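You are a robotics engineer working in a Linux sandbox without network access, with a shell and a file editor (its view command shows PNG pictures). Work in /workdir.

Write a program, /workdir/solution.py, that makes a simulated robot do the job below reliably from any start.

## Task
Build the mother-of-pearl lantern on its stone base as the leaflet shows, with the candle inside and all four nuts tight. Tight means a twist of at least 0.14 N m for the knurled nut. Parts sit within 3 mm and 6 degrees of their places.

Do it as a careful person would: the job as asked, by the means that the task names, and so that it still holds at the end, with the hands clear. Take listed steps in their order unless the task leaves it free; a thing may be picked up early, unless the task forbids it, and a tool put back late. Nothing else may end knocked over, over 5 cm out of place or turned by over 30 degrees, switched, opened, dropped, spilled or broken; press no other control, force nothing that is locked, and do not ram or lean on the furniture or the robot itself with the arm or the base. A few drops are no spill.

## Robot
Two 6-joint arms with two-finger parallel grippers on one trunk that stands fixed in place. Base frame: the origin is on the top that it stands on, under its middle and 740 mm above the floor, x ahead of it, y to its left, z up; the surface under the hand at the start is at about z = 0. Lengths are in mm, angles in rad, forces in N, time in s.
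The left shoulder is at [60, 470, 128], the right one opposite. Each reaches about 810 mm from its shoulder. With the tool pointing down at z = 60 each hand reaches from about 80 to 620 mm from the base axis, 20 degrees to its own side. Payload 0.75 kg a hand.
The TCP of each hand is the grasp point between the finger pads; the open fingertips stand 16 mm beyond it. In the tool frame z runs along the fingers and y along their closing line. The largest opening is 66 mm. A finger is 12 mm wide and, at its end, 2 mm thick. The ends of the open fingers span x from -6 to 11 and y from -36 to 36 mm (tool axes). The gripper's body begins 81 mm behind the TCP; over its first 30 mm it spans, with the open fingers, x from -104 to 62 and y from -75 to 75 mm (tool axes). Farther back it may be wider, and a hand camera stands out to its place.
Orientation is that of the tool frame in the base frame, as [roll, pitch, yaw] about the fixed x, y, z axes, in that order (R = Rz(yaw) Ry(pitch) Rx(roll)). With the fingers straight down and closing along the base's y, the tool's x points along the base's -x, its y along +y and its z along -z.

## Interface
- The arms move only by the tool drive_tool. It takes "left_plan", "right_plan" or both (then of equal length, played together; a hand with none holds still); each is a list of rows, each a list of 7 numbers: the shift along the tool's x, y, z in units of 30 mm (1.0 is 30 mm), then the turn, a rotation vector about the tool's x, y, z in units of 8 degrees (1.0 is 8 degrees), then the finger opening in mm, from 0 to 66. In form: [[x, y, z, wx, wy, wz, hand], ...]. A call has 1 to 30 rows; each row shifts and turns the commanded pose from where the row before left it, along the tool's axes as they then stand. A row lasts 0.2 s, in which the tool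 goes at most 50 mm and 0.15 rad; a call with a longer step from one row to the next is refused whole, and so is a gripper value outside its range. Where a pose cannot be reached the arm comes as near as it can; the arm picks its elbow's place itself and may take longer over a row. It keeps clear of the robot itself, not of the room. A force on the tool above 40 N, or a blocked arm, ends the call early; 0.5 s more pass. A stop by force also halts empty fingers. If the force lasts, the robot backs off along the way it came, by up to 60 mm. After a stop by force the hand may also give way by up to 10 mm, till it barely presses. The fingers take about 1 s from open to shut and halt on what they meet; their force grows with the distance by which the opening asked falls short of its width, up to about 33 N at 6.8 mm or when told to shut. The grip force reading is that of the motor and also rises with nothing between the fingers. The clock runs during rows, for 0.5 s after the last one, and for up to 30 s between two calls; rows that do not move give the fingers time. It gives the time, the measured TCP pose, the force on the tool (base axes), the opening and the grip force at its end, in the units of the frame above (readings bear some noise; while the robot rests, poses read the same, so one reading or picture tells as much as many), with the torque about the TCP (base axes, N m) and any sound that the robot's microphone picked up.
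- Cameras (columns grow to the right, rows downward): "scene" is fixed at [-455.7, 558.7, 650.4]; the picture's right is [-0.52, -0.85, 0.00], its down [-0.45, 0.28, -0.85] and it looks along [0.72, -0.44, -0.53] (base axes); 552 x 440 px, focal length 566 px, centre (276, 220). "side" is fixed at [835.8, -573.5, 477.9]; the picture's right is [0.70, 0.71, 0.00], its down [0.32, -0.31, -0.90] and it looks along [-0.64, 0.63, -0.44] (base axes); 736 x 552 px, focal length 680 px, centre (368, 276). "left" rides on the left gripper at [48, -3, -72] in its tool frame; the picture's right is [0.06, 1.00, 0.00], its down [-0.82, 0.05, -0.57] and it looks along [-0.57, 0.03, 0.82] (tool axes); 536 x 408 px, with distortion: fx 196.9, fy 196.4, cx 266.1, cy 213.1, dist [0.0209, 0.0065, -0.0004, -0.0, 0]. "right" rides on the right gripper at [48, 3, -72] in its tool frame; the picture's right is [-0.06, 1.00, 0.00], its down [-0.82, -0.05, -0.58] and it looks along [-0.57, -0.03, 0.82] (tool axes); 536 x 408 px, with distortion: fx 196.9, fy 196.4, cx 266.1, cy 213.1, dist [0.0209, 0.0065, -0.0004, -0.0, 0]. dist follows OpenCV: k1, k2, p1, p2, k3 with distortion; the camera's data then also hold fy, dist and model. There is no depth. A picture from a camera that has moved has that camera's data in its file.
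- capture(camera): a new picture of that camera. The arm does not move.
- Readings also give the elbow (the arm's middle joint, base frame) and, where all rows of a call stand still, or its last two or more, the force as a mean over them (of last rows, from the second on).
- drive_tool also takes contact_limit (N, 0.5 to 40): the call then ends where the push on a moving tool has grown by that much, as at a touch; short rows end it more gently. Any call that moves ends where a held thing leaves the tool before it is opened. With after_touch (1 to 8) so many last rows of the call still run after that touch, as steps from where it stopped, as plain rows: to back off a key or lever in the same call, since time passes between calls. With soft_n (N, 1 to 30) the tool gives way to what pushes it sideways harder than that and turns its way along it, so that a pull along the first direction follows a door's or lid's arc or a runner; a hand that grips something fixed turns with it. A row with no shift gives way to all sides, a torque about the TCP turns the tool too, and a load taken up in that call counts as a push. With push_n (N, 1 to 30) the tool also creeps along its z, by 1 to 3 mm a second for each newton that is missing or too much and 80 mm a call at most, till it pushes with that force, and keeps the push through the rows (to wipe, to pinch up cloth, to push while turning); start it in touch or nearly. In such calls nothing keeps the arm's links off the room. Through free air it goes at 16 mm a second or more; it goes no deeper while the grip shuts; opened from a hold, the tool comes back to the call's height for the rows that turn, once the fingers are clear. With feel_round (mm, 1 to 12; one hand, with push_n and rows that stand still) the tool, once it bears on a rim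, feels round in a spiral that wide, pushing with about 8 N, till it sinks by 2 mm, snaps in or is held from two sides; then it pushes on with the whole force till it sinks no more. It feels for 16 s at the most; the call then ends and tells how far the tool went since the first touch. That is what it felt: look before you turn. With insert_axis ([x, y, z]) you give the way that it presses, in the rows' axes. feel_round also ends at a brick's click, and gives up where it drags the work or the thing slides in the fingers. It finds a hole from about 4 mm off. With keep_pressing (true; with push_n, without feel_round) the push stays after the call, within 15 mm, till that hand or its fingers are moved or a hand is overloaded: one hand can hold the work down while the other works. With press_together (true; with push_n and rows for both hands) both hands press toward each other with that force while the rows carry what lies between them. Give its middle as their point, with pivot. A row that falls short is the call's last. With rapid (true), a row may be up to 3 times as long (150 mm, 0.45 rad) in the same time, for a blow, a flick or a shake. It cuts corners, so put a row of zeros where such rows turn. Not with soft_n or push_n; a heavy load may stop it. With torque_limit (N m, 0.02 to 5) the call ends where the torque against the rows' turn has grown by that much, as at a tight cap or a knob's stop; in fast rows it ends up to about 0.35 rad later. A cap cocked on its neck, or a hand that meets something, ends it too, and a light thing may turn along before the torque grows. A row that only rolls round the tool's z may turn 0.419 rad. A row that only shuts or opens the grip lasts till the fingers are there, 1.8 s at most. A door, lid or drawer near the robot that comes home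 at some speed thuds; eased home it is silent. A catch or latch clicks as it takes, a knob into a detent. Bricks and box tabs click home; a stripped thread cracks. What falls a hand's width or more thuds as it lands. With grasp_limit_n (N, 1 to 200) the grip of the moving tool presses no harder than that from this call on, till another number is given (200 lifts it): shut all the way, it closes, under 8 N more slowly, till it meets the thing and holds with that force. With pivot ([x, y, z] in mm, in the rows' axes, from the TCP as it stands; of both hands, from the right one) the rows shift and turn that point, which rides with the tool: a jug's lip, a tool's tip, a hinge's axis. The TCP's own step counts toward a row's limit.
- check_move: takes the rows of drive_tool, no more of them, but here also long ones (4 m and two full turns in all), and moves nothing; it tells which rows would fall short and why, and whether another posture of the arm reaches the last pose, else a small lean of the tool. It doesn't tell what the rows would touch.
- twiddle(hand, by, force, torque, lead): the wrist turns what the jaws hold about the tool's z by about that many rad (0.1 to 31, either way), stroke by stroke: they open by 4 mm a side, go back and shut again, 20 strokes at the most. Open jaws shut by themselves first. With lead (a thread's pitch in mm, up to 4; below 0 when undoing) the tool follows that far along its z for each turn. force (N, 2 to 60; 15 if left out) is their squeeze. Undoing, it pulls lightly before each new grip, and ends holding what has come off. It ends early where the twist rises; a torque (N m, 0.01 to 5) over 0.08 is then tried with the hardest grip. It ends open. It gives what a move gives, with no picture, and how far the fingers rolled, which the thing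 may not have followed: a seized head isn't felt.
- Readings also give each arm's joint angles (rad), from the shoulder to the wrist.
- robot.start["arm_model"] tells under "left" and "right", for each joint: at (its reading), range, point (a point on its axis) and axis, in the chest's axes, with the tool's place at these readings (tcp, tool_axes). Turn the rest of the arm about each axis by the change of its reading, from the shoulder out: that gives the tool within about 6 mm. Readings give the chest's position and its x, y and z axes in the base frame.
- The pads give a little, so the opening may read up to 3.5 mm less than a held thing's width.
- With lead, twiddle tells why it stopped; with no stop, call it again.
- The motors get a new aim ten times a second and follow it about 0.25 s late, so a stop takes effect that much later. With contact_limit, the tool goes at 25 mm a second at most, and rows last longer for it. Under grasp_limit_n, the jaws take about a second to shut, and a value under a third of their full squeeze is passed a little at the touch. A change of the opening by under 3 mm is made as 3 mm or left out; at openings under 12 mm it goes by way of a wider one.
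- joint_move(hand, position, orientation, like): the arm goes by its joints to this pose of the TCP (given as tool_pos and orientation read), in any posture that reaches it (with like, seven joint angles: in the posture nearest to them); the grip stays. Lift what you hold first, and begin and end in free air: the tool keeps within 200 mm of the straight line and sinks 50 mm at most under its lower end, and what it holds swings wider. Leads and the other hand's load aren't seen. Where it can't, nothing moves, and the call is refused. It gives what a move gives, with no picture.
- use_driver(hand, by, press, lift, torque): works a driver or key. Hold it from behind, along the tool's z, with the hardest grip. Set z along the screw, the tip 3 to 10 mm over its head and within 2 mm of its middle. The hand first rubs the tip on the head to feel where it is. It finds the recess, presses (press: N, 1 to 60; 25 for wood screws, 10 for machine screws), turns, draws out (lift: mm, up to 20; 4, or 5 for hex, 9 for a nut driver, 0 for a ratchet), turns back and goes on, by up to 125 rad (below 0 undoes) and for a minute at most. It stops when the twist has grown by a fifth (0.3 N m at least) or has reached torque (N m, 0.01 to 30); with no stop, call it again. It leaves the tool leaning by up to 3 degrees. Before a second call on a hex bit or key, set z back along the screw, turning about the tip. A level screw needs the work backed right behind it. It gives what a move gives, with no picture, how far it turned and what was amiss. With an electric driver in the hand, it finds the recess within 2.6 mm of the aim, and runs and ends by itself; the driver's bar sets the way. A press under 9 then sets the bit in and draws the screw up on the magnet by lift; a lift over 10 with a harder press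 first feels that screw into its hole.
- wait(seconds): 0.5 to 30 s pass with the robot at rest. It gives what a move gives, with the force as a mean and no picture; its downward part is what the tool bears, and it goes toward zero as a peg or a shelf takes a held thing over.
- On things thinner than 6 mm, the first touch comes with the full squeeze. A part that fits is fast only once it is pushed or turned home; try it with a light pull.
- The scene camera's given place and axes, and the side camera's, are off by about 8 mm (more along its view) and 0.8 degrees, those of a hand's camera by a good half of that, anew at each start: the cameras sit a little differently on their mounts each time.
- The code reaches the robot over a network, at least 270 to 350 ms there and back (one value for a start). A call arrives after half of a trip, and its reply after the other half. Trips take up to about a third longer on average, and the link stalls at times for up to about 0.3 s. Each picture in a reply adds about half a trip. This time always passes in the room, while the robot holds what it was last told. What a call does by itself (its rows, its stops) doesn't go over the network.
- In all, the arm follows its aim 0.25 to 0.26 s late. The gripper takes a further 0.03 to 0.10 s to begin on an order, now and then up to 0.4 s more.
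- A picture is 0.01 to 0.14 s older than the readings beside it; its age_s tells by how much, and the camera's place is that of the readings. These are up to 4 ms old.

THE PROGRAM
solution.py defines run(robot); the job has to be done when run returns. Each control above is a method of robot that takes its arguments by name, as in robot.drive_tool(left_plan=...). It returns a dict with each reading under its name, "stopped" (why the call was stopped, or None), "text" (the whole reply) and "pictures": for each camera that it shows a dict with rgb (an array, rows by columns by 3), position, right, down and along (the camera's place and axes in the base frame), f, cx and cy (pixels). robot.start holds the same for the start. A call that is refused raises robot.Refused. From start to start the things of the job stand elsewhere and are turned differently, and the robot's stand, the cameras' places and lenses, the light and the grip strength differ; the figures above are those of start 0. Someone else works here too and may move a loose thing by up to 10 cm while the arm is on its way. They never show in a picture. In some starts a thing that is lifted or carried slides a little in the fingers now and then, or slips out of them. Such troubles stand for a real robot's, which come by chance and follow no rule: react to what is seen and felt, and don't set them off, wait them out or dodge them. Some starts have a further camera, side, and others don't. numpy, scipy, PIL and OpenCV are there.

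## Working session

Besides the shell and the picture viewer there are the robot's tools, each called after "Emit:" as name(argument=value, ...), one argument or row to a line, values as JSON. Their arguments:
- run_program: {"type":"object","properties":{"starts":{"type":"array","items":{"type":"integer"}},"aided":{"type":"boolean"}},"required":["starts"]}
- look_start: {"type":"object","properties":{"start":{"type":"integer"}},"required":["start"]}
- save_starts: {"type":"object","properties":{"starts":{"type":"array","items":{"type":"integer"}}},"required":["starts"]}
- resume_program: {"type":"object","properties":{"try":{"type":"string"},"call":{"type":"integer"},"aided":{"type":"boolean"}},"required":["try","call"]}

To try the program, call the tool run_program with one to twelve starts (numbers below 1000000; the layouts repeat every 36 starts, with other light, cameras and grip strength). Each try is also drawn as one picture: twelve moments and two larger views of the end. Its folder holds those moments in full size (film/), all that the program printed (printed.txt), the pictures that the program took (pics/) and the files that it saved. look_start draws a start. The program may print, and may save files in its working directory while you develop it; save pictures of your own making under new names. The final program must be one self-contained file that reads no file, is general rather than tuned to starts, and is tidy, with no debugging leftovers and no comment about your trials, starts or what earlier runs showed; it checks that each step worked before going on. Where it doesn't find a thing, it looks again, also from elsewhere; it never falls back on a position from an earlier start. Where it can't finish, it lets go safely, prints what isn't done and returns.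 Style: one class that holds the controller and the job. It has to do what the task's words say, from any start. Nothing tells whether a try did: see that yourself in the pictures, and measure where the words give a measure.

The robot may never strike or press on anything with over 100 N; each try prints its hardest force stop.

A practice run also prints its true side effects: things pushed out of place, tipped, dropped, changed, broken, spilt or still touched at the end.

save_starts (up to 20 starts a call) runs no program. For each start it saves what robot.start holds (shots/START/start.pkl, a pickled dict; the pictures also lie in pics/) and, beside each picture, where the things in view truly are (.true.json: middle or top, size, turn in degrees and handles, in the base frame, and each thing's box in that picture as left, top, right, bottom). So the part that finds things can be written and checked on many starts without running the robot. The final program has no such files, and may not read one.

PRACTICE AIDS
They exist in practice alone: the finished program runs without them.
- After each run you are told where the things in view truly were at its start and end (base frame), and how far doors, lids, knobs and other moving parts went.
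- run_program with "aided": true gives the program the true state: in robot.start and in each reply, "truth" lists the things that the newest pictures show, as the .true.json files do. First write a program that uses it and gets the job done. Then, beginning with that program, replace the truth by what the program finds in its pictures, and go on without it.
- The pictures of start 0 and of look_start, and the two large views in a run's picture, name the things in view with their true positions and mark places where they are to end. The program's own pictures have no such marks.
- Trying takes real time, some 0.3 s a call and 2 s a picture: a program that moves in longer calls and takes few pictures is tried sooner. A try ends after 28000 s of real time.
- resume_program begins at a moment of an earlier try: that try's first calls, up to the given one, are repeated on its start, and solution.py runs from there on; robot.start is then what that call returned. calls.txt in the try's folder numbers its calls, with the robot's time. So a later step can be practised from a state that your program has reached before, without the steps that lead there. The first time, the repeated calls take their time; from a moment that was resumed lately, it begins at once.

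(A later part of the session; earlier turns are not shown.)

```bash
cd /workdir; cat src/c_pictures.py src/d_filter.py
```

```text
# ---------------------------------------------------------------- pictures

def camera_pose(picture):
    pose = shift(*picture["position"])
    u, _, v = np.linalg.svd(np.column_stack([picture["right"], picture["down"], picture["along"]]))
    pose[:3, :3] = u @ v
    return pose


def develop(picture):
    """Straightens a picture and rates each pixel's likeness to each material."""
    lens = np.array([[picture["f"], 0, picture["cx"]], [0, picture.get("fy", picture["f"]), picture["cy"]], [0, 0, 1]])
    height, width = picture["rgb"].shape[:2]
    u, v = cv2.initUndistortRectifyMap(lens, np.array(picture.get("dist", [0] * 5), float), None, lens,
                                       (width, height), cv2.CV_32FC1)
    rgb = cv2.remap(np.asarray(picture["rgb"], np.float32), u, v, cv2.INTER_CUBIC, borderMode=cv2.BORDER_REPLICATE)
    red, green, blue = cv2.split(np.log(np.maximum(cv2.GaussianBlur(rgb, (0, 0), 0.7), 0) + 8))
    tones = np.stack([red - blue, red - green, green])
    grey = (abs(tones[0] - 0.05) < 0.15) & (abs(tones[1]) < 0.1) & (green > 4.7)
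    table = np.median(tones[:, grey], 1) if grey.sum() > 2000 else (0.05, 0.0, 5.3)
    warmth, red_part, light = (tone - float(middle) for tone, middle in zip(tones, table))
    tones = warmth, red_part / np.maximum(warmth, 0.1), light
    likeness = np.zeros((len(COLOURS) + 1, height, width), np.float32)
    for material, ranges in COLOURS.items():
        inside = [np.minimum(tone - low, high - tone) / soft for tone, (low, high), soft in zip(tones, ranges, (0.16, 0.08, 0.3))]
        likeness[material] = np.clip(np.minimum.reduce(inside) + 0.5, 0, 1)
    return Record(rgb=rgb, likeness=likeness, valid=(u > 1) & (u < width - 2) & (v > 3) & (v < height - 2),
                  focal=lens.diagonal()[:2], centre=lens[:2, 2], size=np.array([width, height]))


def project(view, points):
    return view.centre + view.focal * points[..., :2] / np.maximum(points[..., 2:], 1e-3)


def pixel(view, places):
    """Row and column indices of picture places, kept within the picture."""
    index = np.clip(np.rint(places), 0, view.size - 1).astype(int)
    return index[..., 1], index[..., 0]


def cast(view, places, scene):
    """Depth and material of what (shape, pose in the camera) pairs show at picture places."""
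    rays = np.c_[(places - view.centre) / view.focal, np.ones(len(places))]
    units = rays / norm(rays, axis=1, keepdims=True)
    depth, material = np.full(len(rays), np.inf), np.full(len(rays), ANY)
    for form, pose in scene:
        eye = -pose[:3, 3] @ pose[:3, :3]
        for piece in form.solids:
            towards = pose[:3, :3] @ (piece.centre - eye)
            clear = towards @ towards - piece.radius ** 2
            near = np.flatnonzero(units @ towards > (np.sqrt(clear) if clear > 0 else -np.inf))
            if len(near):
                slope = piece.planes[:, :3] @ (rays[near] @ pose[:3, :3]).T
                slope[abs(slope) < 1e-9] = 1e-9
                cross = -(piece.planes[:, :3] @ eye + piece.planes[:, 3])[:, None] / slope
                enter, leave = np.where(slope < 0, cross, -1e9).max(0), np.where(slope > 0, cross, 1e9).min(0)
                hit = (enter > 0) & (enter < leave) & (enter < depth[near])
                depth[near[hit]], material[near[hit]] = enter[hit], piece.material
    return depth, material


def paint(view, scene, canvas, origin=(0, 0), scale=1.0):
    """Draws the materials of (shape, pose in the camera) pairs, later ones on top."""
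    for form, pose in scene:
        for piece in form.solids:
            corners = carry(pose, piece.corners)
            if corners[:, 2].min() < 5:
                corners = carry(pose, piece.rim)
                corners = corners[corners[:, 2] > 5]
            if len(corners) > 2:
                hull = cv2.convexHull(np.rint((project(view, corners) - origin) * scale * 16).astype(np.int32))
                cv2.fillConvexPoly(canvas, hull, int(piece.material), cv2.LINE_8, 4)
    return canvas


def edge_samples(view, form, pose):
    """Points along a shape's edges, some 5 pixels apart: their places, normals, weights and play by a bevel."""
    edges = carry(pose, outline_from(form, inv(pose)[:3, 3]))
    span = edges[:, 1] - edges[:, 0]
    counts = np.clip(norm(span, axis=1) * view.focal[0] / np.maximum(edges[:, :, 2].mean(1), 30) / 5, 1, 40).astype(int)
    which = np.repeat(np.arange(len(edges)), counts)
    share = (np.arange(len(which)) - np.repeat(np.cumsum(counts) - counts, counts) + 0.5) / counts[which]
    points = edges[which, 0] + share[:, None] * span[which]
    places = project(view, points)
    along = (project(view, points + 0.01 * span[which] / counts[which, None]) - places) * 100
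    length = norm(along, axis=1) + 1e-9
    keep = ((points[:, 2] > 15) & (length > 0.5) & (places > 2).all(1) & (places < view.size - 3).all(1)
            & view.valid[pixel(view, places)])
    normals = np.c_[-along[:, 1], along[:, 0]] / length[:, None]
    plays = form.bevel * np.outer(np.sign((points - pose[:3, 3]) @ pose[:3, 1]), pose[:3, 1])
    return points[keep], places[keep], normals[keep], np.minimum(length[keep] / 5, 1), plays[keep]


def edge_candidates(view, places, normals, sides, reach):
    """Offsets and merits of the likeliest edges across each sample, given the materials on its two sides."""
    steps = np.arange(-reach - 3, reach + 3.1, 0.5)
    across = places[:, None] + steps[:, None] * normals[:, None]
    profile = 0
    for aside in (-1.3, 0, 1.3):
        where = (across + aside * normals[:, None, ::-1] * [1, -1]).astype(np.float32)
        profile = profile + cv2.remap(view.rgb, where, None, cv2.INTER_CUBIC, borderMode=cv2.BORDER_REPLICATE) / 3
    slope = norm(cv2.filter2D(profile, -1, np.array([[-0.1, -0.35, -0.5, 0, 0.5, 0.35, 0.1]]) * 2 / 3), axis=2)
    index = pixel(view, across)
    before, after = (view.likeness[(side[:, None], *index)] for side in sides)
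    unlike_table = (sides != SHELL)[:, :, None]
    fit_before = np.where(sides[0][:, None] == ANY, 1 - after * unlike_table[1], before)[:, :-8]
    fit_after = np.where(sides[1][:, None] == ANY, 1 - before * unlike_table[0], after)[:, 8:]
    left, middle, right = slope[:, 3:-5], slope[:, 4:-4], slope[:, 5:-3]
    merit = ((middle > left) & (middle >= right)) * view.valid[index][:, 4:-4] * middle ** 2 / (middle ** 2 + 12 ** 2)
    merit = merit * (0.3 + 0.7 * fit_before) * (0.3 + 0.7 * fit_after)
    offsets = steps[4:-4] + 0.25 * np.clip((left - right) / (left - 2 * middle + right - 1e-6), -1, 1)
    best = np.argsort(-merit, axis=1)[:, :3 + int(reach) // 5]
    return np.take_along_axis(offsets, best, 1), np.take_along_axis(merit, best, 1)


def settle_edges(edges, guess, blurs):
    """Moves an estimate (in units of its own spread) to where the edges agree; gives it with its worth."""
    for blur in blurs:
        miss = edges.offsets - (edges.gain @ guess)[:, None]
        votes = edges.merits * np.exp(-0.5 * (miss / blur) ** 2)
        total = votes.sum(1) + 0.12
        weight = edges.weights / total / max(blur, 0.8) ** 2
        certainty = np.eye(len(guess)) + edges.gain.T @ (edges.gain * (weight * votes.sum(1))[:, None])
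        guess = guess + np.linalg.solve(certainty, edges.gain.T @ (weight * (votes * miss).sum(1)) - guess)
    return Record(guess=guess, certainty=certainty, support=votes.max(1),
                  worth=edges.weights @ np.log(total) - 0.5 * guess @ guess)


def match_edges(edges, spread, rng):
    """The best agreement of the edges within the estimate's spread (in pixels)."""
    starts = np.zeros((1, edges.gain.shape[1]))
    blur = float(np.clip(spread / 3, 1.2, 3.5))
    if spread > 1.2:
        _, sizes, ways = np.linalg.svd(edges.gain, full_matrices=False)
        ways = ways[:max(1, (sizes / np.sqrt(len(edges.gain)) > blur / 3).sum())]
        trials = rng.normal(0, 1.3, (600, len(ways))) @ ways
        some = slice(None, None, len(edges.gain) // 150 + 1)
        miss = edges.offsets[some] - (trials @ edges.gain[some].T)[:, :, None]
        worth = np.log((edges.merits[some] * np.exp(-0.5 * (miss / blur) ** 2)).max(2) + 0.12) @ edges.weights[some]
        starts = np.vstack([starts, trials[np.argsort(0.3 * (trials ** 2).sum(1) - worth)[:5]]])
    return max((settle_edges(edges, start, np.geomspace(blur, 0.7, 9)) for start in starts), key=lambda fit: fit.worth)



BORDER = 60


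def unexplained(view, scene):
    """At half size and with a border: how much each pixel speaks for each material, and where nothing known is."""
    size = tuple(view.size // 2)
    free = (cv2.dilate(paint(view, scene, np.zeros(size[::-1], np.uint8), 0.5, 0.5), np.ones((3, 3))) == 0) & view.valid[::2, ::2]
    evidence = np.array([1.6 * cv2.resize(layer, size, interpolation=cv2.INTER_AREA) - 0.6 for layer in view.likeness])
    return np.pad(evidence * free, ((0, 0), (BORDER, BORDER), (BORDER, BORDER))), np.pad(free, BORDER)


def rate_pose(view, search, pose):
    """How well a thing in a pose covers its materials, with bare table around it; up to 1."""
    pose = search.to_camera @ pose
    places = project(view, carry(pose, search.corners)) / 2 + BORDER
    left, top = np.clip(places.min(0) - 4, 0, np.array(search.free.shape[::-1]) - 1).astype(int)
    right, bottom = np.clip(places.max(0) + 6, (left + 1, top + 1), search.free.shape[::-1]).astype(int)
    drawn = paint(view, [(form, pose @ slot) for form, slot in search.members],
                  np.zeros((bottom - top, right - left), np.uint8), (np.array([left, top]) - BORDER) * 2 + 0.5, 0.5)
    window, free = search.evidence[:, top:bottom, left:right], search.free[top:bottom, left:right]
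    sums = np.bincount(drawn.ravel(), np.take_along_axis(window, drawn[None], 0).ravel(), len(window))
    counts = np.bincount(drawn[free], minlength=len(window))
    counts[search.telling] = np.count_nonzero(drawn == search.telling)
    if counts[search.telling] < 6:
        return -1.0
    roots = np.sqrt(counts[1:])
    around = (cv2.dilate(drawn, np.ones((7, 7))) > 0) & (cv2.dilate(drawn, np.ones((3, 3))) == 0)
    bare = window[TABLE][around].sum() / max(around.sum(), 1)
    return (sums[1:] / np.maximum(roots, 1)).sum() / roots.sum() - 0.45 * (1 - bare)


def best_poses(view, search, rest, turns):
    """The best rated poses of a thing that rests on the table in a given way."""
    def pose_at(place):
        return shift(*place[:2]) @ spin(2, place[2]) @ rest

    def climb(place, worth):
        stride = np.array([grid / 2, grid / 2, 7 * DEG])
        while stride[0] > 1:
            tries = [place + sign * step for step in np.diag(stride)[:3 if len(turns) > 1 else 2] for sign in (-1, 1)]
            rates = [rate_pose(view, search, pose_at(other)) for other in tries]
            if max(rates) > worth + 1e-3:
                worth, place = max(rates), tries[int(np.argmax(rates))]
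            else:
                stride = stride / 2
        return worth, pose_at(place)

    form = search.members[0][0]
    mark = max((piece for piece in form.solids if piece.material == search.telling), key=lambda piece: piece.radius)
    grid = float(np.clip(mark.radius / 3, 7, 22))
    spots = np.mgrid[-20:720:grid, -740:740:grid].reshape(2, -1).T
    marks = carry(search.to_camera, level(spots, carry(rest, mark.centre)[2]))
    rows, columns = pixel(view, project(view, marks))
    smooth = cv2.blur(np.maximum(search.evidence[search.telling], 0), (int(grid / 2) | 1,) * 2)
    spots = spots[(smooth[rows // 2 + BORDER, columns // 2 + BORDER] > 0.3) & (marks[:, 2] > 60) & (norm(marks, axis=1) < 600)
                  & (rows % (view.size[1] - 1) > 0) & (columns % (view.size[0] - 1) > 0)]
    seeds = np.reshape([(*(spot - carry(spin(2, turn) @ rest, mark.centre)[:2]), turn)
                        for spot in spots for turn in turns], (-1, 3))
    rates = np.array([rate_pose(view, search, pose_at(seed)) for seed in seeds])
    found = []
    while len(found) < 4 and len(seeds) and rates.max() > 0.05:
        seed = seeds[rates.argmax()]
        found.append(climb(seed, rates.max()))
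        rates[norm(seeds[:, :2] - seed[:2], axis=1) < 1.5 * grid] = -1
    return found

# ---------------------------------------------------------------- the robot and its job

MOUNT, OFFSET, FLEX, WANDER = slice(0, 6), slice(6, 12), slice(12, 18), slice(18, 24)
ARM_SPREAD = np.r_[[5.0] * 3, [0.6 * DEG] * 3, np.array([0.6, 1.0, 1.5, 2.5, 2.5, 2.5]) * DEG,
                   np.array([0, 2.0, 3.5, 12.0, 12.0, 0]) * DEG, np.array([0.6, 0.8, 1.0, 1.5, 1.5, 1.5]) * 1e-3]


class LanternBuilder:
    """Controls both arms and builds the lantern."""

    def __init__(self, robot):
        self.robot = robot
        self.reading = robot.start
        self.rng = np.random.default_rng(0)
        self.covariance = np.zeros((0, 0))
        self.bodies = []
        self.arms = {side: self.new_arm(side) for side in SHOULDERS}
        for kind in LOOKS:
            for _ in PARTS[kind].seats if kind in PARTS else [None]:
                self.new_body(kind)
        self.base = self.all("base")[0]
        for kind, (held, _, _) in RACKS.items():
            for part, slot in zip(self.all(held), rack_slots(kind)):
                part.parent, part.local = self.all(kind)[0], slot
                self.covariance[part.states, part.states] = np.square([0.5, 0.5, 0.1, 0.5 * DEG, 0.3 * DEG, 0.5 * DEG])

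    # ---- what is known about the arms and the things

    def new_states(self, spread):
        first = len(self.covariance)
        self.covariance = np.pad(self.covariance, (0, len(spread)))
        states = np.arange(first, first + len(spread))
        self.covariance[states, states] = np.square(spread)
        return states

    def new_arm(self, side):
        joints = self.read_joints(side)
        return Record(name=side, kind="arm", side=side, states=self.new_states(ARM_SPREAD), errors=np.zeros(len(ARM_SPREAD)),
                      joints=joints, looked_from=joints, opening=66.0, grip=66.0, held=None, parked=False,
                      aim=None, way=np.zeros(6), leads=LEADS.copy(), lead_doubt=np.array([LEAD_SPREAD ** 2] * 6),
                      travelled=[], mount=CAMERA_MOUNTS[side])

    def new_body(self, kind):
        self.bodies.append(Record(name=f"{kind} {len(self.all(kind)) + 1}", kind=kind, form=SHAPES[kind], parent=None, local=None,
                                  states=self.new_states(np.zeros(6)), share=None, seat=None, last=None, width=0, regrip=False))

    def read_joints(self, side):
        return np.delete(self.reading[side + "_joint angles"], 2) * JOINT_SIGNS[side]

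    @staticmethod
    def joint_errors(arm, joints):
        return arm.errors[OFFSET] + arm.errors[WANDER] + arm.errors[FLEX] * gravity_load(chain(arm.side, joints))

    def hand_pose(self, arm, joints):
        return chain(arm.side, joints + self.joint_errors(arm, joints))[6]

    def pose(self, thing):
        """The true pose of a hand or a body, as far as it is known."""
        if thing is None:
            return np.eye(4)
        if thing.kind == "arm":
            return self.hand_pose(thing, thing.joints)
        return self.pose(thing.parent) @ thing.local

    def camera(self, arm):
        return self.pose(arm) @ arm.mount @ motion(arm.errors[MOUNT])

    def sensitivity(self, thing):
        """How a hand or a body moves with each of the filter's states."""
        rows = np.zeros((6, len(self.covariance)))
        if thing is not None and thing.kind == "arm":
            frames = chain(thing.side, thing.joints)
            rows[:, thing.states[OFFSET]] = rows[:, thing.states[WANDER]] = twists = joint_twists(frames)
            rows[:, thing.states[FLEX]] = twists * gravity_load(frames)
        elif thing is not None:
            rows += self.sensitivity(thing.parent)
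            rows[:, thing.states] = adjoint(self.pose(thing))
        return rows

    def locate(self, body, parent, pose, spread, axes=None):
        """Starts a body's estimate afresh; the spread (mm and degrees) is along the axes of a given pose."""
        body.parent, body.local = parent, inv(self.pose(parent)) @ pose
        self.covariance[body.states, :] = self.covariance[:, body.states] = 0
        self.loosen(body, spread, axes)

    def loosen(self, body, spread, axes=None):
        pose = self.pose(body)
        axes = shift(*carry(pose, body.form.centre)) if axes is None else axes
        root = adjoint(inv(pose) @ axes) * np.multiply(spread, [1, 1, 1, DEG, DEG, DEG])
        self.covariance[np.ix_(body.states, body.states)] += root @ root.T

    def known(self):
        return [body for body in self.bodies
                if body.local is not None and (body.parent is None or getattr(body.parent, "local", 0) is not None)]

    def belief(self):
        return (self.covariance.copy(), [arm.errors for arm in self.arms.values()],
                [(body.parent, body.local) for body in self.bodies])

    def believe(self, belief, correction=None):
        """Goes back to an earlier belief, with a correction of all states."""
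        self.covariance = belief[0].copy()
        correction = np.zeros(len(self.covariance)) if correction is None else correction
        for arm, errors in zip(self.arms.values(), belief[1]):
            arm.errors = errors + correction[arm.states]
        for body, (parent, local) in zip(self.bodies, belief[2]):
            body.parent, body.local = parent, None if local is None else local @ motion(correction[body.states])

    def age(self, arm):
        """Forgets the arm's passing errors as it moves on."""
        keep = 0.95 * np.exp(-norm(arm.joints - arm.looked_from) / 0.6)
        states = arm.states[WANDER]
        arm.errors = np.r_[arm.errors[:WANDER.start], keep * arm.errors[WANDER]]
        self.covariance[states, :] *= keep
        self.covariance[:, states] *= keep
        self.covariance[states, states] += (1 - keep ** 2) * ARM_SPREAD[WANDER] ** 2
        arm.looked_from = arm.joints

    # ---- seeing

    @staticmethod
    def fingers(arm, opening=None):
        """The fingers, as bodies that ride on the hand."""
        half = (arm.opening if opening is None else opening) / 2
        return [Record(kind="finger", form=form, parent=arm, local=shift(y=sign * half)) for sign, form in FINGERS.items()]

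    def other(self, arm):
        return next(other for other in self.arms.values() if other is not arm)

    def limb(self, arm):
        """An arm from its elbow on, as bodies."""
        forearm = Record(kind="forearm", form=FOREARM_SHAPE, parent=None, local=chain(arm.side, arm.joints)[3])
        return [forearm, Record(kind="palm", form=PALM, parent=arm, local=shift())] + self.fingers(arm)

    def in_sight(self, view):
        return self.known() + self.limb(self.other(view.arm)) + self.fingers(view.arm)

    def scene(self, view, bodies):
        to_camera = inv(self.camera(view.arm))
        return [(body.form, to_camera @ self.pose(body)) for body in bodies]

    def measure(self, view, bodies, roots):
        """The bodies' visible edges, their candidates in the picture and how they move with the estimate."""
        samples = [edge_samples(view, form, pose) for form, pose in self.scene(view, bodies)]
        owner = np.repeat(np.arange(len(bodies)), [len(sample[0]) for sample in samples])
        points, places, normals, weights, plays = (np.concatenate(column) for column in zip(*samples))
        depth, material = cast(view, np.vstack([places, places - 2 * normals, places + 2 * normals]),
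                               self.scene(view, self.in_sight(view)))
        depth, sides = depth.reshape(3, -1), material.reshape(3, -1)[1:]
        seen = (depth[0] > points[:, 2] - 1) & (depth[1:].min(0) > points[:, 2] - 25)
        if weights[seen].sum() < 3:
            return None
        owner, points, places, normals, weights = (a[seen] for a in (owner, points, places, normals, weights))
        pull = normals * view.focal / points[:, 2:]
        pull = np.c_[pull, -(pull * points[:, :2]).sum(1) / points[:, 2]]
        gain = np.c_[np.einsum("ni,nik->nk", np.c_[pull, np.cross(points, pull)], roots[owner]), (pull * plays[seen]).sum(1)]
        spread = float(np.percentile(norm(gain, axis=1), 90))
        return Record(owner=owner, places=places, normals=normals, sides=sides[:, seen], weights=weights, gain=gain, spread=spread)

    def fit(self, view, bodies, least=0.25):
        """Corrects the estimate by the bodies' edges, if enough of them are found.

        Gives the share of the expected edges that was found, or None where too few are in view.
        """
        arm, before = view.arm, self.belief()
        camera = self.camera(arm)
        own = self.sensitivity(arm)
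        own[:, arm.states[MOUNT]] = adjoint(camera)
        relative = np.vstack([adjoint(inv(camera)) @ (self.sensitivity(arm if body.kind == "finger" else body) - own)
                              for body in bodies])
        sizes, ways = np.linalg.eigh(relative @ self.covariance @ relative.T)
        sizes, ways = np.sqrt(sizes[sizes > 1e-9]), ways[:, sizes > 1e-9]
        roots, spill = (ways * sizes).reshape(len(bodies), 6, -1), self.covariance @ relative.T @ ways / sizes
        guess = np.zeros(len(sizes) + 1)
        for body in bodies:
            body.share = None
        for attempt in range(4):
            edges = self.measure(view, bodies, roots)
            if edges is None:
                self.believe(before)
                return None
            reach = min(int(3 * edges.spread) + 3, 36) if attempt == 0 else 4
            edges.offsets, edges.merits = edge_candidates(view, edges.places, edges.normals, edges.sides, reach)
            edges.offsets += (edges.gain[:, :-1] @ guess[:-1])[:, None]
            match = (settle_edges(edges, guess, np.geomspace(1.5, 0.7, 6)) if attempt
                     else match_edges(edges, edges.spread, self.rng))
            moved, guess = abs(edges.gain @ (match.guess - guess)).max(), match.guess
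            self.believe(before, spill @ guess[:-1])
            if moved < 1.2:
                break
        share = edges.weights @ match.support / edges.weights.sum()
        for index, body in enumerate(bodies):
            weights = edges.weights * (edges.owner == index)
            body.share = weights @ match.support / weights.sum() if weights.sum() > 3 else None
        self.trace(view, bodies, edges, match, share)  # DEV
        if share < least:
            self.believe(before)
        else:
            self.covariance -= spill @ (np.eye(len(sizes)) - inv(match.certainty)[:-1, :-1]) @ spill.T
            self.covariance = (self.covariance + self.covariance.T) / 2
        return share
```

```bash
cd /workdir; cat src/e_seeing.py src/f_motion.py
```

```text
    def all(self, kind):
        return [body for body in self.bodies if body.kind == kind]

    def group(self, body):
        """A body with all that stands in it."""
        return [body] + [child for child in self.bodies if child.parent is body]

    def stand(self, body, pose, spread, turn):
        """Notes a thing as standing on the table."""
        is_round = len(LOOKS[body.kind][1]) == 1 and abs(pose[2, 2]) > 0.99
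        self.locate(body, None, pose, [spread, spread, 0, 0, 0, 0 if is_round else turn])

    def lose(self, body):
        body.last, body.parent, body.local, body.seat = self.pose(body), None, None, None

    def revisit(self, view):
        """Puts the estimate of an arm back to where it took a picture."""
        view.arm.joints, view.arm.opening = view.joints, view.opening
        self.age(view.arm)

    def look(self, arm):
        """Takes a picture with a hand and corrects the estimate by all that is known in it."""
        picture = self.robot.capture(camera=arm.side)["pictures"][arm.side]
        view = develop(picture)
        view.arm, view.opening = arm, arm.opening
        view.joints = joints_for(arm.side, camera_pose(picture) @ inv(arm.mount))
        self.revisit(view)
        self.learn_leads(arm)
        arm.travelled = []
        self.fit(view, self.fingers(arm))
        if arm.held and arm.held.kind in PLATES:
            self.fit(view, [arm.held])
        elif arm.held:
            self.fit_held(view, arm.held)
        for body in self.known():
            if body.parent is None:
                self.loosen(body, [0.1, 0.1, 0, 0, 0, 0.03])
                self.fit(view, self.group(body))
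        if self.other(arm).held:
            self.fit_held(view, self.other(arm).held)
        self.keep(view)  # DEV
        return view

    def fit_held(self, view, part):
        """Follows a part that may have slid between the fingers."""
        before, fits = self.belief(), []
        for slide, swing in ((1.0, 1.5), (5, 8)):
            self.believe(before)
            self.loosen(part, [slide, 0.1, slide, 0.2, swing, 0.2], self.pose(part.parent))
            fits.append((self.fit(view, [part]) or 0, self.belief()))
        part.share, best = fits[1] if fits[1][0] > fits[0][0] + 0.05 else fits[0]
        self.believe(best)

    def sightings(self, view, body):
        """The poses on the table in which a thing best explains what is left of a picture."""
        members = [(body.form, shift())] + [(child.form, child.local) for child in self.group(body)[1:]]
        search = Record(members=members, telling=LOOKS[body.kind][0], to_camera=inv(self.camera(view.arm)),
                        corners=np.vstack([carry(slot, form.corners) for form, slot in members]))
        search.evidence, search.free = unexplained(view, self.scene(view, self.in_sight(view)))
        found = []
        for rest in RESTS[body.kind]:
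            turns = np.array(LOOKS[body.kind][1] if abs(rest[2, 2]) > 0.99 else range(0, 360, 30)) * DEG
            if body.last is not None and body.kind not in PARTS:
                turns = step_of(body.last)[5] + np.arange(-40, 41, 20) * DEG
            found += best_poses(view, search, rest, turns)
        return found

    def discover(self, views, body):
        """Tries to find a thing anywhere in some pictures, and to confirm it by its edges in all of them."""
        found, now = [], [(arm, arm.joints, arm.opening) for arm in self.arms.values()]
        for view in views:
            self.revisit(view)
            found += [(worth, pose, view) for worth, pose in self.sightings(view, body)]
            if sum(worth > 0.7 for worth, _, _ in found) > 1:
                break
        before = self.belief()
        for worth, pose, first in sorted(found, key=lambda sighting: -sighting[0])[:5]:
            if worth < 0.25:
                break
            self.stand(body, pose, 6, 4)
            shares = []
            for view in [first] + [view for view in views if view is not first]:
                self.revisit(view)
                shares.append(self.fit(view, self.group(body)))
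            self.note("discover", body.name, pose[:3, 3].round(), "worth %.2f" % worth, [round(float(s), 2) for s in shares if s])  # DEV
            if (shares[0] or 0) > 0.3 and np.median([share for share in shares if share is not None]) > 0.3:
                break
            self.believe(before)
        for arm, joints, opening in now:
            arm.joints, arm.opening = joints, opening
        return body.local is not None

    def survey(self):
        """Looks over the whole table with both hands and finds what is not known."""
        views = []
        for arm in self.arms.values():
            self.call_on(arm)
            for place in SURVEY:
                self.travel(arm, outward_pose(arm.side, *place), 66)
                views.append(self.look(arm))
        for body in self.bodies:
            if body.local is None:
                self.discover(views, body)

    def find_again(self, body, views=()):
        """Looks for a lost thing around its last place, and then everywhere."""
        if self.discover(views, body):
            return
        if body.last is not None:
            arm = min(self.arms.values(), key=lambda arm: norm(body.last[:2, 3] - SHOULDERS[arm.side][:2]))
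            x, y = (body.last[:2, 3] - SHOULDERS[arm.side][:2]) * [1, JOINT_SIGNS[arm.side][0]]
            reach, azimuth, views = np.hypot(x, y), np.arctan2(y, x) / DEG, []
            self.call_on(arm)
            for nearer, roll in ((0, 0), (60, 60), (60, -60)):
                place = np.clip(reach - nearer, 200, 480), azimuth, 250, np.clip((reach - 480) / 6, -5, 25), roll
                self.travel(arm, outward_pose(arm.side, *place), 66)
                views.append(self.look(arm))
                if self.discover(views, body):
                    return
        self.survey()
        if body.local is None:
            raise RuntimeError(f"the {body.kind} is not to be seen")

    # ---- moving

    def order(self, name, arm, **arguments):
        """One call of the robot for an arm; gives why it was stopped, if it was."""
        self.reading = getattr(self.robot, name)(**arguments)
        arm.joints, arm.travelled = self.read_joints(arm.side), []
        arm.opening = self.reading[arm.side + "_opening"]
        return self.reading["stopped"]

    @staticmethod
    def command_for(arm, joints):
        aim = joints + (arm.leads * lead_terms(arm.side, joints, arm.way)).sum(1)
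        aim[2] = max(aim[2], ELBOW_BEND + 0.12)
        return aim

    @staticmethod
    def learn_leads(arm):
        """Learns sag and friction from where the joints came to rest, of those that travelled one way at the end."""
        terms = lead_terms(arm.side, arm.joints, arm.way)
        for j in arm.travelled:
            doubt = arm.lead_doubt[j] + np.diag([0.5e-3, 0, 0.4e-3, 0]) ** 2
            gain = doubt @ terms[j] / (terms[j] @ doubt @ terms[j] + 2.5e-3 ** 2)
            arm.leads[j] += gain * np.clip(arm.aim[j] - arm.joints[j] - arm.leads[j] @ terms[j], -8e-3, 8e-3)
            arm.lead_doubt[j] = doubt - np.outer(gain, terms[j] @ doubt)

    def take_over(self, arm, joints):
        """Sets the arm's command outright, so that it is known from here on."""
        arm.way = np.zeros(6)
        arm.aim = self.command_for(arm, joints)
        tool = chain(arm.side, arm.aim)[6]
        self.order("joint_move", arm, hand=arm.side, position=tool[:3, 3].tolist(),
                   orientation=Rotation.from_matrix(tool[:3, :3]).as_euler("xyz").tolist(),
                   like=np.insert(arm.aim * JOINT_SIGNS[arm.side], 2, 0).tolist())

    def follow(self, arm, path, opening=None, learn=True):
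        """Drives through joint readings, one a row, with the command led by what sag and friction take."""
        arm.grip = arm.grip if opening is None else float(opening)
        rows, last, start = [], arm.joints, arm.joints
        for joints in path:
            moved = abs(joints - last) > 1e-3
            arm.way, last = np.where(moved, np.sign(joints - last), arm.way), np.where(moved, joints, last)
            aim = self.command_for(arm, joints)
            poses = [chain(arm.side, between)[6]
                     for between in np.linspace(arm.aim, aim, int(stride_between(arm.side, arm.aim, aim) / 31) + 2)]
            rows += [[*(step_of(inv(a) @ b) / ([30] * 3 + [8 * DEG] * 3)).tolist(), arm.grip] for a, b in zip(poses, poses[1:])]
            arm.aim = aim
        for first in range(0, len(rows), 30):
            stopped = self.order("drive_tool", arm, **{arm.side + "_plan": rows[first:first + 30]})
            if stopped:
                self.take_over(arm, arm.joints)
                raise RuntimeError(f"the {arm.side} arm was stopped: {stopped}")
        self.tally(arm, start, path, learn)  # DEV
        if learn:
            arm.travelled = np.flatnonzero((arm.joints - ([start] * 5 + list(path))[-6]) * arm.way > 3e-3)

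    def set_grip(self, arm, opening):
        arm.grip = float(opening)
        self.order("drive_tool", arm, **{arm.side + "_plan": [[0.0] * 6 + [arm.grip]] * 2})

    def joints_to(self, arm, tool):
        """The joint readings at which the hand truly has a pose."""
        joints = joints_for(arm.side, tool)
        return joints - self.joint_errors(arm, joints - self.joint_errors(arm, joints))

    def glide(self, arm, tool, stride=10, learn=True):
        """Moves the hand straight to a pose, slowing down toward its end."""
        start = self.pose(arm)
        step = step_of(inv(start) @ tool)
        count = int(1.5 * max(norm(step[:3]), 220 * norm(step[3:])) / stride) + 2
        shares = np.sin(np.arange(1, count + 1) / count * np.pi / 2)
        self.follow(arm, [self.joints_to(arm, start @ motion(share * step)) for share in shares], learn=learn)

    def wiggle(self, arm, tool, radius, twist):
        """Presses toward a pose while circling about it, wider and then narrower."""
        angles = np.arange(1, 29) * 2 * np.pi / 7
        sizes = np.sin(np.pi * (angles / angles[-1]) ** 1.4)
        around = [shift(*tool[:3, 3]) @ shift(size * radius * np.cos(angle), size * radius * np.sin(angle))
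                  @ spin(2, size * twist * np.sin(0.7 * angle)) @ shift(*-tool[:3, 3]) for size, angle in zip(sizes, angles)]
        self.follow(arm, [self.joints_to(arm, change @ tool) for change in around], learn=False)

    def obstacles(self, but=None, arm=None):
        bodies = self.known() + (self.limb(arm) if arm else [])
        return pack([(FIXTURES, shift())] + [(body.form, self.pose(body)) for body in bodies if body is not but])

    def hand(self, arm, opening, part=None):
        return pack([(PALM, shift())] + [(body.form, body.local) for body in self.fingers(arm, opening) + [part] if body])

    def travel(self, arm, tool, opening=None):
        """Moves the hand to a pose by the lowest way that keeps clear of all things."""
        world, goal = self.obstacles(arm.held, self.other(arm)), self.joints_to(arm, tool)
        hand = self.hand(arm, max(arm.opening, opening or 0), arm.held)

        def room(joints):
            pose = self.hand_pose(arm, joints)
            return clearance(hand, pose, world, min(25, carry(pose, hand.corners)[:, 2].min()))

        ends, best = (room(arm.joints), room(goal)), None
        for rises in sorted(itertools.product((0, 40, 90, 150, 220), repeat=2), key=sum):
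            corners = [arm.joints, raised(arm.side, arm.joints, rises[0]), raised(arm.side, goal, rises[1]), goal]
            path = np.vstack([arm.joints] + [np.linspace(a, b, int(stride_between(arm.side, a, b) / 7) + 2)[1:]
                                             for a, b in zip(corners, corners[1:]) if a is not b])
            gone = 7 * np.arange(len(path))
            needs = np.minimum(20, np.minimum(ends[0] + 0.15 * gone, ends[1] + 0.15 * gone[::-1]) - 2)
            rooms, lack = np.zeros(len(path)), 0
            for index in np.argsort(np.arange(len(path)) % 4, kind="stable"):
                rooms[index] = room(path[index])
                lack = max(lack, (needs[index] - rooms[index]) / max(needs[index], 3))
                if best and lack >= best.lack:
                    break
            else:
                best = Record(path=path, rooms=rooms, lack=lack)
            if best.lack <= 0:
                break
        if best.lack > 0.7:
            raise RuntimeError(f"the {arm.side} hand has no free way")
        rows, index = [], 0
        while index < len(best.path) - 1:
            index += int(np.clip(min(best.rooms[index:index + 5].min() / 6, 1 + index, (len(best.path) - index) / 2), 1, 4))
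            rows.append(best.path[index])
        self.follow(arm, rows, opening)

    def park(self, arm):
        if not arm.parked:
            self.travel(arm, outward_pose(arm.side, *PARKED))
            arm.parked = True

    def call_on(self, arm):
        """Clears the table for an arm."""
        self.park(self.other(arm))
        arm.parked = False

    def watch(self, arm, depth):
        """Brings the free hand's camera to face the plate that an arm is about to lower by some depth."""
        helper, plate = self.other(arm), self.pose(arm.held)
        sweep = [(body.form, shift(z=-z) @ self.pose(body)) for body in self.limb(arm) for z in (0, depth)]
        worlds, hand, options = (pack(sweep), self.obstacles()), self.hand(helper, 66), []
        homeward = np.arctan2(*(plate[:2, 3] - SHOULDERS[helper.side][:2])[::-1])
        for aside, dip, distance, roll in itertools.product(range(-45, 46, 15), (15, 30, 45), (210, 250, 290, 330), range(0, 360, 30)):
            sight = shift(*plate[:3, 3]) @ spin(2, homeward + aside * DEG) @ spin(1, (90 + dip) * DEG)
            tool = sight @ spin(2, roll * DEG) @ shift(z=-distance) @ spin(1, 18 * DEG) @ shift(*-helper.mount[:3, 3])
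            joints = joints_for(helper.side, tool)
            if np.minimum(joints - JOINT_LOW, JOINT_HIGH - joints).min() > 0.15:
                facing = abs(sight[:3, 2] @ plate[:3, 1])
                options.append((distance / max(facing, 0.05) + 25 * norm(joints[3:] - helper.joints[3:]), tool))
        for _, tool in sorted(options, key=lambda option: option[0]):
            if carry(tool, hand.corners)[:, 2].min() > 90 and all(
                    clearance(hand, tool, world, room) >= room for world, room in zip(worlds, (45, 25))):
                helper.parked = False
                self.travel(helper, tool, 66)
                return [helper]
        return []
```

```bash
cd /workdir; cat src/g_planning.py src/h_handling.py dev.py mk.py lab.py
```

```text
    # ---- planning

    def station(self, part, pose, world, rise=40, seat=None):
        """A pose of a part where a hand may take it or leave it, coming from `rise` above."""
        return Record(part=part, pose=pose, world=world, rise=rise, seat=seat, holds={})

    def seat_pose(self, kind, seat):
        """Where a part is to end, in line with the parts that guide it."""
        local, rules = PARTS[kind].seats[seat], PARTS[kind]
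        slips = [guide.local[:2, 3] - PARTS[guide.kind].seats[guide.seat][:2, 3] for guide in self.all(rules.guide)
                 if guide.seat is not None and norm(guide.local[:2, 3] - local[:2, 3]) < 50]
        return self.pose(self.base) @ shift(*np.mean(slips or [(0, 0)], 0)) @ local

    def best_hold(self, arm, grasp, station):
        """The cheapest way for a grasp to serve a station, among the part's equal turns, or None."""
        rules, options, seated = PARTS[station.part.kind], [], station.seat is not None
        steepest = -0.99 if seated and station.part.kind == "nut" else -0.45
        for like in rules.likes:
            tool = station.pose @ like @ grasp.tool
            if tool[2, 2] < steepest:
                joints = np.array([self.joints_to(arm, shift(z=z) @ tool) for z in (0, station.rise)])
                spare = np.minimum(joints - JOINT_LOW, JOINT_HIGH - joints).min(0)
                if spare.min() > 0:
                    strain = np.maximum(1 - spare / [0.2, 0.2, 0.3, 0.3, 0.2, 0.3], 0) ** 2 @ [1, 1, 2, 1, 1, 1]
                    options.append((strain + 0.3 * joints[0, 3] ** 2 + 0.12 * joints[0, 5] ** 2, like, tool))
        best, hand = None, options and self.hand(arm, grasp.width + 10 if seated else grasp.opening)
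        for cost, like, tool in sorted(options, key=lambda option: option[0]):
            if best and cost >= best.cost:
                break
            for drop in range(0, 1 + rules.drop * seated, 2):
                room = 8 if carry(tool, hand.corners)[:, 2].min() > 0.5 else 0
                for z in np.arange(drop, station.rise + 12, 12):
                    room = clearance(hand, shift(z=z) @ tool, station.world, room) if room > 1 else room
                total = cost + (8 - room) ** 2 / 16 + drop / 4
                if room > 1 and (not best or total < best.cost):
                    best = Record(arm=arm, grasp=grasp, station=station, like=like, drop=drop, cost=total)
        return best

    def hold_at(self, station, arm, grasp):
        if (arm.side, id(grasp)) not in station.holds:
            station.holds[arm.side, id(grasp)] = self.best_hold(arm, grasp, station)
        return station.holds[arm.side, id(grasp)]

    def holds_at(self, station):
        holds = (self.hold_at(station, arm, grasp) for arm in self.arms.values() for grasp in PARTS[station.part.kind].grasps)
        return [hold for hold in holds if hold]

    def cheapest_move(self, takes, stations):
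        """Of some holds that take a part, the cheapest that can also leave it at one of some stations."""
        pairs = ((take, self.hold_at(station, take.arm, take.grasp)) for take in takes for station in stations)
        moves = [Record(take=take, leave=leave, cost=6 + take.grasp.cost + take.cost + leave.cost) for take, leave in pairs if leave]
        return min(moves, key=lambda move: move.cost, default=None)

    def free_spots(self, part, world):
        """Places on the bare table that both hands reach, the handiest first."""
        probe = pack([(shape(prism(circle(4, count=4), 1, 60, ANY)), shift())])
        size = norm(part.form.corners[:, :2], axis=1).max()
        spots = np.mgrid[60:470:20, -260:261:20].reshape(2, -1).T
        far = np.max([norm(spots - shoulder[:2], axis=1) for shoulder in SHOULDERS.values()], 0)
        spots, far = spots[far < 650], far[far < 650]
        rooms = np.array([clearance(probe, shift(*spot), world, size + 60) for spot in spots]) - size
        merits = np.where(rooms > 8, rooms - np.maximum(far - 520, 0) / 2, -np.inf)
        while np.isfinite(merits.max()):
            spot = spots[merits.argmax()]
            merits[norm(spots - spot, axis=1) < 35] = -np.inf
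            yield spot

    def plan(self, part, takes):
        """The first move of the cheapest way from some holds to a free seat, by way of the table if need be."""
        rules, world, taken = PARTS[part.kind], self.obstacles(part), [other.seat for other in self.all(part.kind)]
        seats = [self.station(part, self.seat_pose(part.kind, seat), world, rules.gate + 14, seat)
                 for seat in range(len(rules.seats)) if seat not in taken]
        best = None if part.regrip else self.cheapest_move(takes, seats)
        for count, spot in enumerate(() if best and best.cost < 13 else self.free_spots(part, world)):
            if count > (4 if best else 25):
                break
            for turn in turns_about_z(12)[:max(12 // len(rules.likes), 1)]:
                stop = self.station(part, shift(*spot) @ turn, world)
                first = self.cheapest_move(takes, [stop])
                onward = first and self.cheapest_move(self.holds_at(stop), seats)
                if onward and (not best or first.cost + onward.cost < best.cost):
                    best = Record(take=first.take, leave=first.leave, cost=first.cost + onward.cost)
        if not best:
            raise RuntimeError(f"no hand can bring a {part.kind} to its place")
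        return best

    # ---- handling

    def confirm(self, view, part):
        """Checks in a picture that a part is where it was, and else finds it again."""
        if (part.share or 0) < 0.3:
            rack = part.parent
            moved = rack if rack and (rack.share or 0) < 0.3 else part
            self.lose(moved)
            self.find_again(moved, [view])
            raise RuntimeError(f"the {moved.kind} was not where it had been")

    def take(self, hold):
        """Grips a part and lifts it clear."""
        arm, part, grasp = hold.arm, hold.station.part, hold.grasp

        def tool(rise=0.0):
            return shift(z=rise) @ self.pose(part) @ hold.like @ grasp.tool

        self.call_on(arm)
        self.travel(arm, tool(hold.station.rise), grasp.opening)
        self.confirm(self.look(arm), part)
        for _ in range(3):
            self.glide(arm, tool())
            self.look(arm)
            miss = step_of(inv(tool()) @ self.pose(arm))
            self.note("take miss", miss[:3].round(1), (miss[3:] / DEG).round(1), "share %.2f" % (part.share or 0))  # DEV
            if (abs(miss[:3]) < [1.8, 1.3, 1.8]).all():
                break
        self.set_grip(arm, 0)
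        self.note("gripped %.1f of %.1f" % (arm.opening, grasp.width), self.reading[arm.side + "_finger_force"])  # DEV
        arm.held, part.width, part.regrip = part, arm.opening, False
        held = self.pose(arm) @ motion(-miss * [1, 0, 1, 0, 1, 0]) @ inv(grasp.tool)
        self.locate(part, arm, held, [1, 0.4, 1, 0.7, 1.5, 0.7], self.pose(arm))
        self.glide(arm, shift(z=hold.station.rise) @ self.pose(arm), 6)
        self.look(arm)
        self.note("held", self.show(part.local @ grasp.tool), "share %.2f" % (part.share or 0))  # DEV

    def held_as_is(self, arm):
        """The hold that a hand has on its part."""
        part = arm.held
        return Record(arm=arm, cost=0, grasp=Record(tool=inv(part.local), width=part.width, opening=part.width + 14, cost=0))

    def leave(self, hold):
        """Lowers the held part to its place and lets go of it."""
        arm, station = hold.arm, hold.station
        part, seated = arm.held, station.seat is not None
        gate = PARTS[part.kind].gate if seated else 0
        foot = part.form.corners[part.form.corners[:, 2] < 0.1]

        def goal():
            return (self.seat_pose(part.kind, station.seat) if seated else station.pose) @ hold.like

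        def tool(height):
            return shift(z=height) @ goal() @ inv(grip)

        def miss():
            return inv(goal()) @ self.pose(part)

        def sink(height, wiggle=0.0, **options):
            """Gives how high the part's foot then is."""
            if wiggle:
                self.wiggle(arm, tool(height), wiggle, 1.5 * DEG)
            else:
                self.glide(arm, tool(height), **options)
            for eye in eyes:
                self.look(eye)
            self.note("  wiggle" if wiggle else "  to", "%.1f:" % height, self.show(miss()), "share %.2f" % (part.share or 0), self.show(grip @ inv(part.local)))  # DEV
            return carry(miss(), foot)[:, 2].max()

        def enter(depth, limit, wiggle):
            return sink(depth, stride=4, learn=False) < limit or sink(depth, wiggle) < limit

        grip = part.local
        self.call_on(arm)
        self.travel(arm, tool(station.rise))
        eyes = [arm] + (self.watch(arm, station.rise) if part.kind in PLATES else [])
        for eye in eyes:
            self.look(eye)
        end = hold.drop or -2
        for attempt in range(3):
            if norm(step_of(inv(hold.grasp.tool) @ inv(part.local)) * [1, 1, 1, 60, 60, 60]) > 4:
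                self.glide(arm, tool(station.rise))
                raise RuntimeError(f"the {part.kind} has slid in the fingers")
            for _ in range(3):
                grip = part.local
                sink(gate + 5)
                if norm(miss()[:2, 3]) < 1.2 or not seated:
                    break
            if not seated:
                sink(-1.5, stride=3, learn=False)
                break
            if part.kind == "nut":
                sink(gate - 3, stride=3, learn=False)
                self.tighten(arm)
                break
            steps = [(depth, depth + slack, wiggle) for depth, slack, wiggle in ((gate - 5, 3, 2.5 + attempt), (gate - 17, 5, 2))
                     if depth > end + 4]
            if all(enter(*step) for step in steps + [(end, end + 4, 1.5 if steps else 2.5 + attempt)]):
                break
            sink(gate + 8)
        else:
            part.regrip = True
            raise RuntimeError(f"the {part.kind} does not go in")
        self.set_grip(arm, min(part.width + (10 if seated else 30), 66))
        arm.held, part.seat = None, station.seat
        if seated:
            self.locate(part, self.base, goal(), [0.7, 0.7, 0.5, 0.5, 0.5, 1])
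        else:
            self.stand(part, goal(), 1.5, 1.5)
        self.glide(arm, shift(z=station.rise) @ self.pose(arm))
        for eye in eyes:
            self.look(eye)
            self.note("left", self.show(miss()), "share %.2f" % (part.share or 0))  # DEV

    def tighten(self, arm):
        raise RuntimeError("stopped before tightening")

    # ---- the job

    def start(self):
        for arm in self.arms.values():
            self.take_over(arm, raised(arm.side, arm.joints, max(280 - self.pose(arm)[2, 3], 5)))
        self.survey()

    def advance(self, loose):
        """Takes the next step with some loose parts of one kind."""
        for arm in self.arms.values():
            if arm.held:
                move = self.plan(arm.held, [self.held_as_is(arm)])
                self.describe(move.leave)  # DEV
                return self.leave(move.leave)
        known = [part for part in loose if part in self.known()]
        if not known:
            return self.find_again(loose[0].parent or loose[0])
        takes = [hold for part in known for hold in self.holds_at(self.station(part, self.pose(part), self.obstacles(part)))]
        move = self.plan(known[0], takes)
        self.describe(move.take)  # DEV
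        return self.take(move.take)

    def build(self):
        troubles = 0
        for kind in PARTS:
            while loose := [part for part in self.all(kind) if part.seat is None]:
                self.checkpoint(kind)  # DEV
                try:
                    self.advance(loose)
                except RuntimeError as trouble:
                    self.note("TROUBLE", trouble)  # DEV
                    troubles += 1
                    if troubles > 3 or "stopped" in str(trouble):
                        raise


def run(robot):
    builder = LanternBuilder(robot)
    builder.start()
    builder.build()


# ---- development only ----
import pickle as _pickle, time as _time, os as _os, traceback as _tb
np.set_printoptions(suppress=True, linewidth=200, precision=2)
class _Recorder:
    def __init__(self, robot):
        self._r = robot; self.Refused = robot.Refused; self.start = robot.start; self.calls = []; self.n0 = 0
    def __getattr__(self, name):
        def call(**kw):
            try:
                out = getattr(self._r, name)(**kw)
            except self.Refused as e:
                self.calls.append((name, kw, 'REFUSED ' + str(e))); raise
            slim = dict(out); slim['pictures'] = {c: {k: v for k, v in p.items() if k != 'rgb'} for c, p in out.get('pictures', {}).items()}
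            self.calls.append((name, kw, slim))
            return out
        return call
_moves = []
def _n(s): return s.robot.n0 + len(s.robot.calls)
def _note(s, *a): print('%4d' % _n(s), *a, flush=True)
def _trace(s, view, bodies, edges, match, share):
    if not hasattr(view, 'marks'): view.marks = {}
    view.marks[getattr(bodies[0], 'name', 'f')] = (edges.places, match.support, share)
def _keep(s, view):
    im = cv2.resize(np.clip(view.rgb[:, :, ::-1], 0, 255).astype(np.uint8), None, fx=2, fy=2, interpolation=cv2.INTER_CUBIC)
    for places, support, share in getattr(view, 'marks', {}).values():
        for (u, v), g in zip(places, support):
            col = (255, 0, 255) if share < 0.25 else (0, 255, 0) if g > 0.3 else (0, 200, 255) if g > 0.1 else (0, 0, 255)
            cv2.circle(im, (int(((u + .5) * 2 - .5) * 16), int(((v + .5) * 2 - .5) * 16)), 18, col, -1, cv2.LINE_AA, 4)
    cv2.imwrite('o%04d.jpg' % _n(s), im, [cv2.IMWRITE_JPEG_QUALITY, 80])
def _tally(s, arm, start, path, learn):
    _moves.append(dict(n=_n(s), side=arm.side, start=start, path=np.array(path), end=arm.joints, aim=arm.aim, way=arm.way, leads=arm.leads.copy(), learn=learn, held=arm.held and arm.held.kind))
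def _show(s, T):
    d = step_of(T); return '(%.1f %.1f %.1f | %.1f %.1f %.1f)' % (*d[:3], *(d[3:] / DEG))
def _describe(s, h):
    s.note('LEAVE' if h.arm.held else 'TAKE', (h.arm.held or h.station.part).name, h.arm.side, 'tilt %.0f' % np.degrees(np.arctan2(h.grasp.tool[0, 2], -h.grasp.tool[2, 2])),
           '%s seat %s q %s cost %.1f drop %d' % (h.station.pose[:3, 3].round(), h.station.seat, s.joints_to(h.arm, h.station.pose @ h.like @ h.grasp.tool).round(2), h.cost, h.drop))
def _checkpoint(s, kind):
    d = {k: v for k, v in s.__dict__.items() if k != 'robot'}
    _pickle.dump(d, open('ck%04d.pkl' % _n(s), 'wb'))
for _k, _v in dict(note=_note, trace=_trace, keep=_keep, tally=_tally, show=_show, describe=_describe, checkpoint=_checkpoint).items(): setattr(LanternBuilder, _k, _v)
def _resume(robot, path):
    s = LanternBuilder.__new__(LanternBuilder); s.__dict__.update(_pickle.load(open(path, 'rb'))); s.robot = robot
    robot.n0 = int(path[-8:-4])
    for b in s.bodies: b.form = SHAPES[b.kind]
    return s
_run = run
def main(robot): _run(robot)
def run(robot):
    rec = _Recorder(robot)
    try:
        main(rec)
    except Exception:
        print(_tb.format_exc()[-400:])
    finally:
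        _pickle.dump((robot.start, rec.calls), open('calls.pkl', 'wb')); _pickle.dump(_moves, open('moves.pkl', 'wb'))
        print('calls', len(rec.calls), 'cpu %.0f' % _time.process_time(), ' ' * 1500)
"""mk.py [dev|final] [extra file]: joins src/*.py into solution.py"""
import sys,glob,re
mode=sys.argv[1] if len(sys.argv)>1 else 'dev'
src=''.join(open(f).read() for f in sorted(glob.glob('/workdir/src/[a-z]_*.py')))
if mode=='final':
    src=''.join(l for l in src.splitlines(True) if not l.rstrip().endswith('# DEV'))
    open('/workdir/solution.py','w').write(src)
else:
    open('/workdir/core.py','w').write(src)
    if mode=='dev':
        extra=''.join(open(f).read() for f in sys.argv[2:])
        open('/workdir/solution.py','w').write(src+open('/workdir/dev.py').read()+extra)
import os; os.environ['OPENBLAS_NUM_THREADS']='1'
import sys; sys.path.insert(0,'/workdir')
import types
core=types.ModuleType('core'); sys.modules['core']=core
exec(compile(open('/workdir/core.py').read(),'/workdir/core.py','exec'),core.__dict__); exec(compile(open('/workdir/dev.py').read(),'/workdir/dev.py','exec'),core.__dict__)
from core import *
import time,pickle,glob,json
from util import *
class Lab(LanternBuilder):
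    def __init__(s,start): super().__init__(Record(start=start,n0=0,calls=[]))
    def view(s,side,pic,opening=66):
        arm=s.arms[side]; v=develop(pic); v.arm=arm
        v.joints=joints_for(side,camera_pose(pic)@inv(arm.mount)); v.opening=opening; s.revisit(v); return v
    def keep(s,view): pass
    def checkpoint(s,kind): pass
def overlay(view,scale=2):
    im=cv2.resize(np.clip(view.rgb[:,:,::-1],0,255).astype(np.uint8),None,fx=scale,fy=scale,interpolation=cv2.INTER_CUBIC)
    for places,support,share in getattr(view,'marks',{}).values():
        for (u,v),g in zip(places,support):
            col=(255,0,255) if share<0.25 else (0,255,0) if g>0.3 else (0,200,255) if g>0.1 else (0,0,255)
            cv2.circle(im,(int(((u+.5)*scale-.5)*16),int(((v+.5)*scale-.5)*16)),18,col,-1,cv2.LINE_AA,4)
    return im
def start_of(n): return pickle.load(open(f'/workdir/shots/{n}/start.pkl','rb'))
def truth(n):
    T={}
    for f in glob.glob(f'/workdir/shots/{n%36}/pics/*.true.json'):
        for t in json.load(open(f))['things']: T[(t['name'],*t['centre'])]=t
    return list(T.values())
def picture(cs,n):
    side,p=list(cs[n-1][2]['pictures'].items())[0]; p=dict(p); p['rgb']=cv2.imread(p['file'])[:,:,::-1].copy(); return side,p
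def restore(run,n):
    """the builder as of the last checkpoint before call n"""
    f=[f for f in sorted(glob.glob(f'/workdir/runs/{run}/ck*.pkl')) if int(f[-8:-4])<n][-1]
    L=Lab.__new__(Lab); L.__dict__.update(pickle.load(open(f,'rb'))); L.robot=Record(n0=n,calls=[])
    for b in L.bodies: b.form=SHAPES[b.kind]
    return L
```

```bash
cd /workdir; ls tmp | head -100; ls start0/pics; ls shots | tr '\n' ' '
```

```text
a.jpg
a.png
b.jpg
b.png
ba.pkl
ba2.pkl
bases.pkl
c.jpg
col.py
colours.pkl
crop.py
d.jpg
fake.py
fing.pkl
fing.py
fing2.py
fitpost.py
fric.py
lay.py
layouts.pkl
m0.jpg
m1.jpg
m2.jpg
pair.py
rel.py
t1.py
t2.py
t3.py
t4.py
t5.py
t6.py
t7.py
t8.py
t9.py
tracked.pkl
tw.py
v004.pkl
views.pkl
x_topple.py
000_left.json
000_left.png
000_right.json
000_right.png
000_scene.json
000_scene.png
000_side.json
000_side.png
0 1 10 11 12 13 14 15 16 17 18 19 2 20 21 22 23 24 25 26 27 28 29 3 30 31 32 33 34 35 4 5 6 7 8 9 
```

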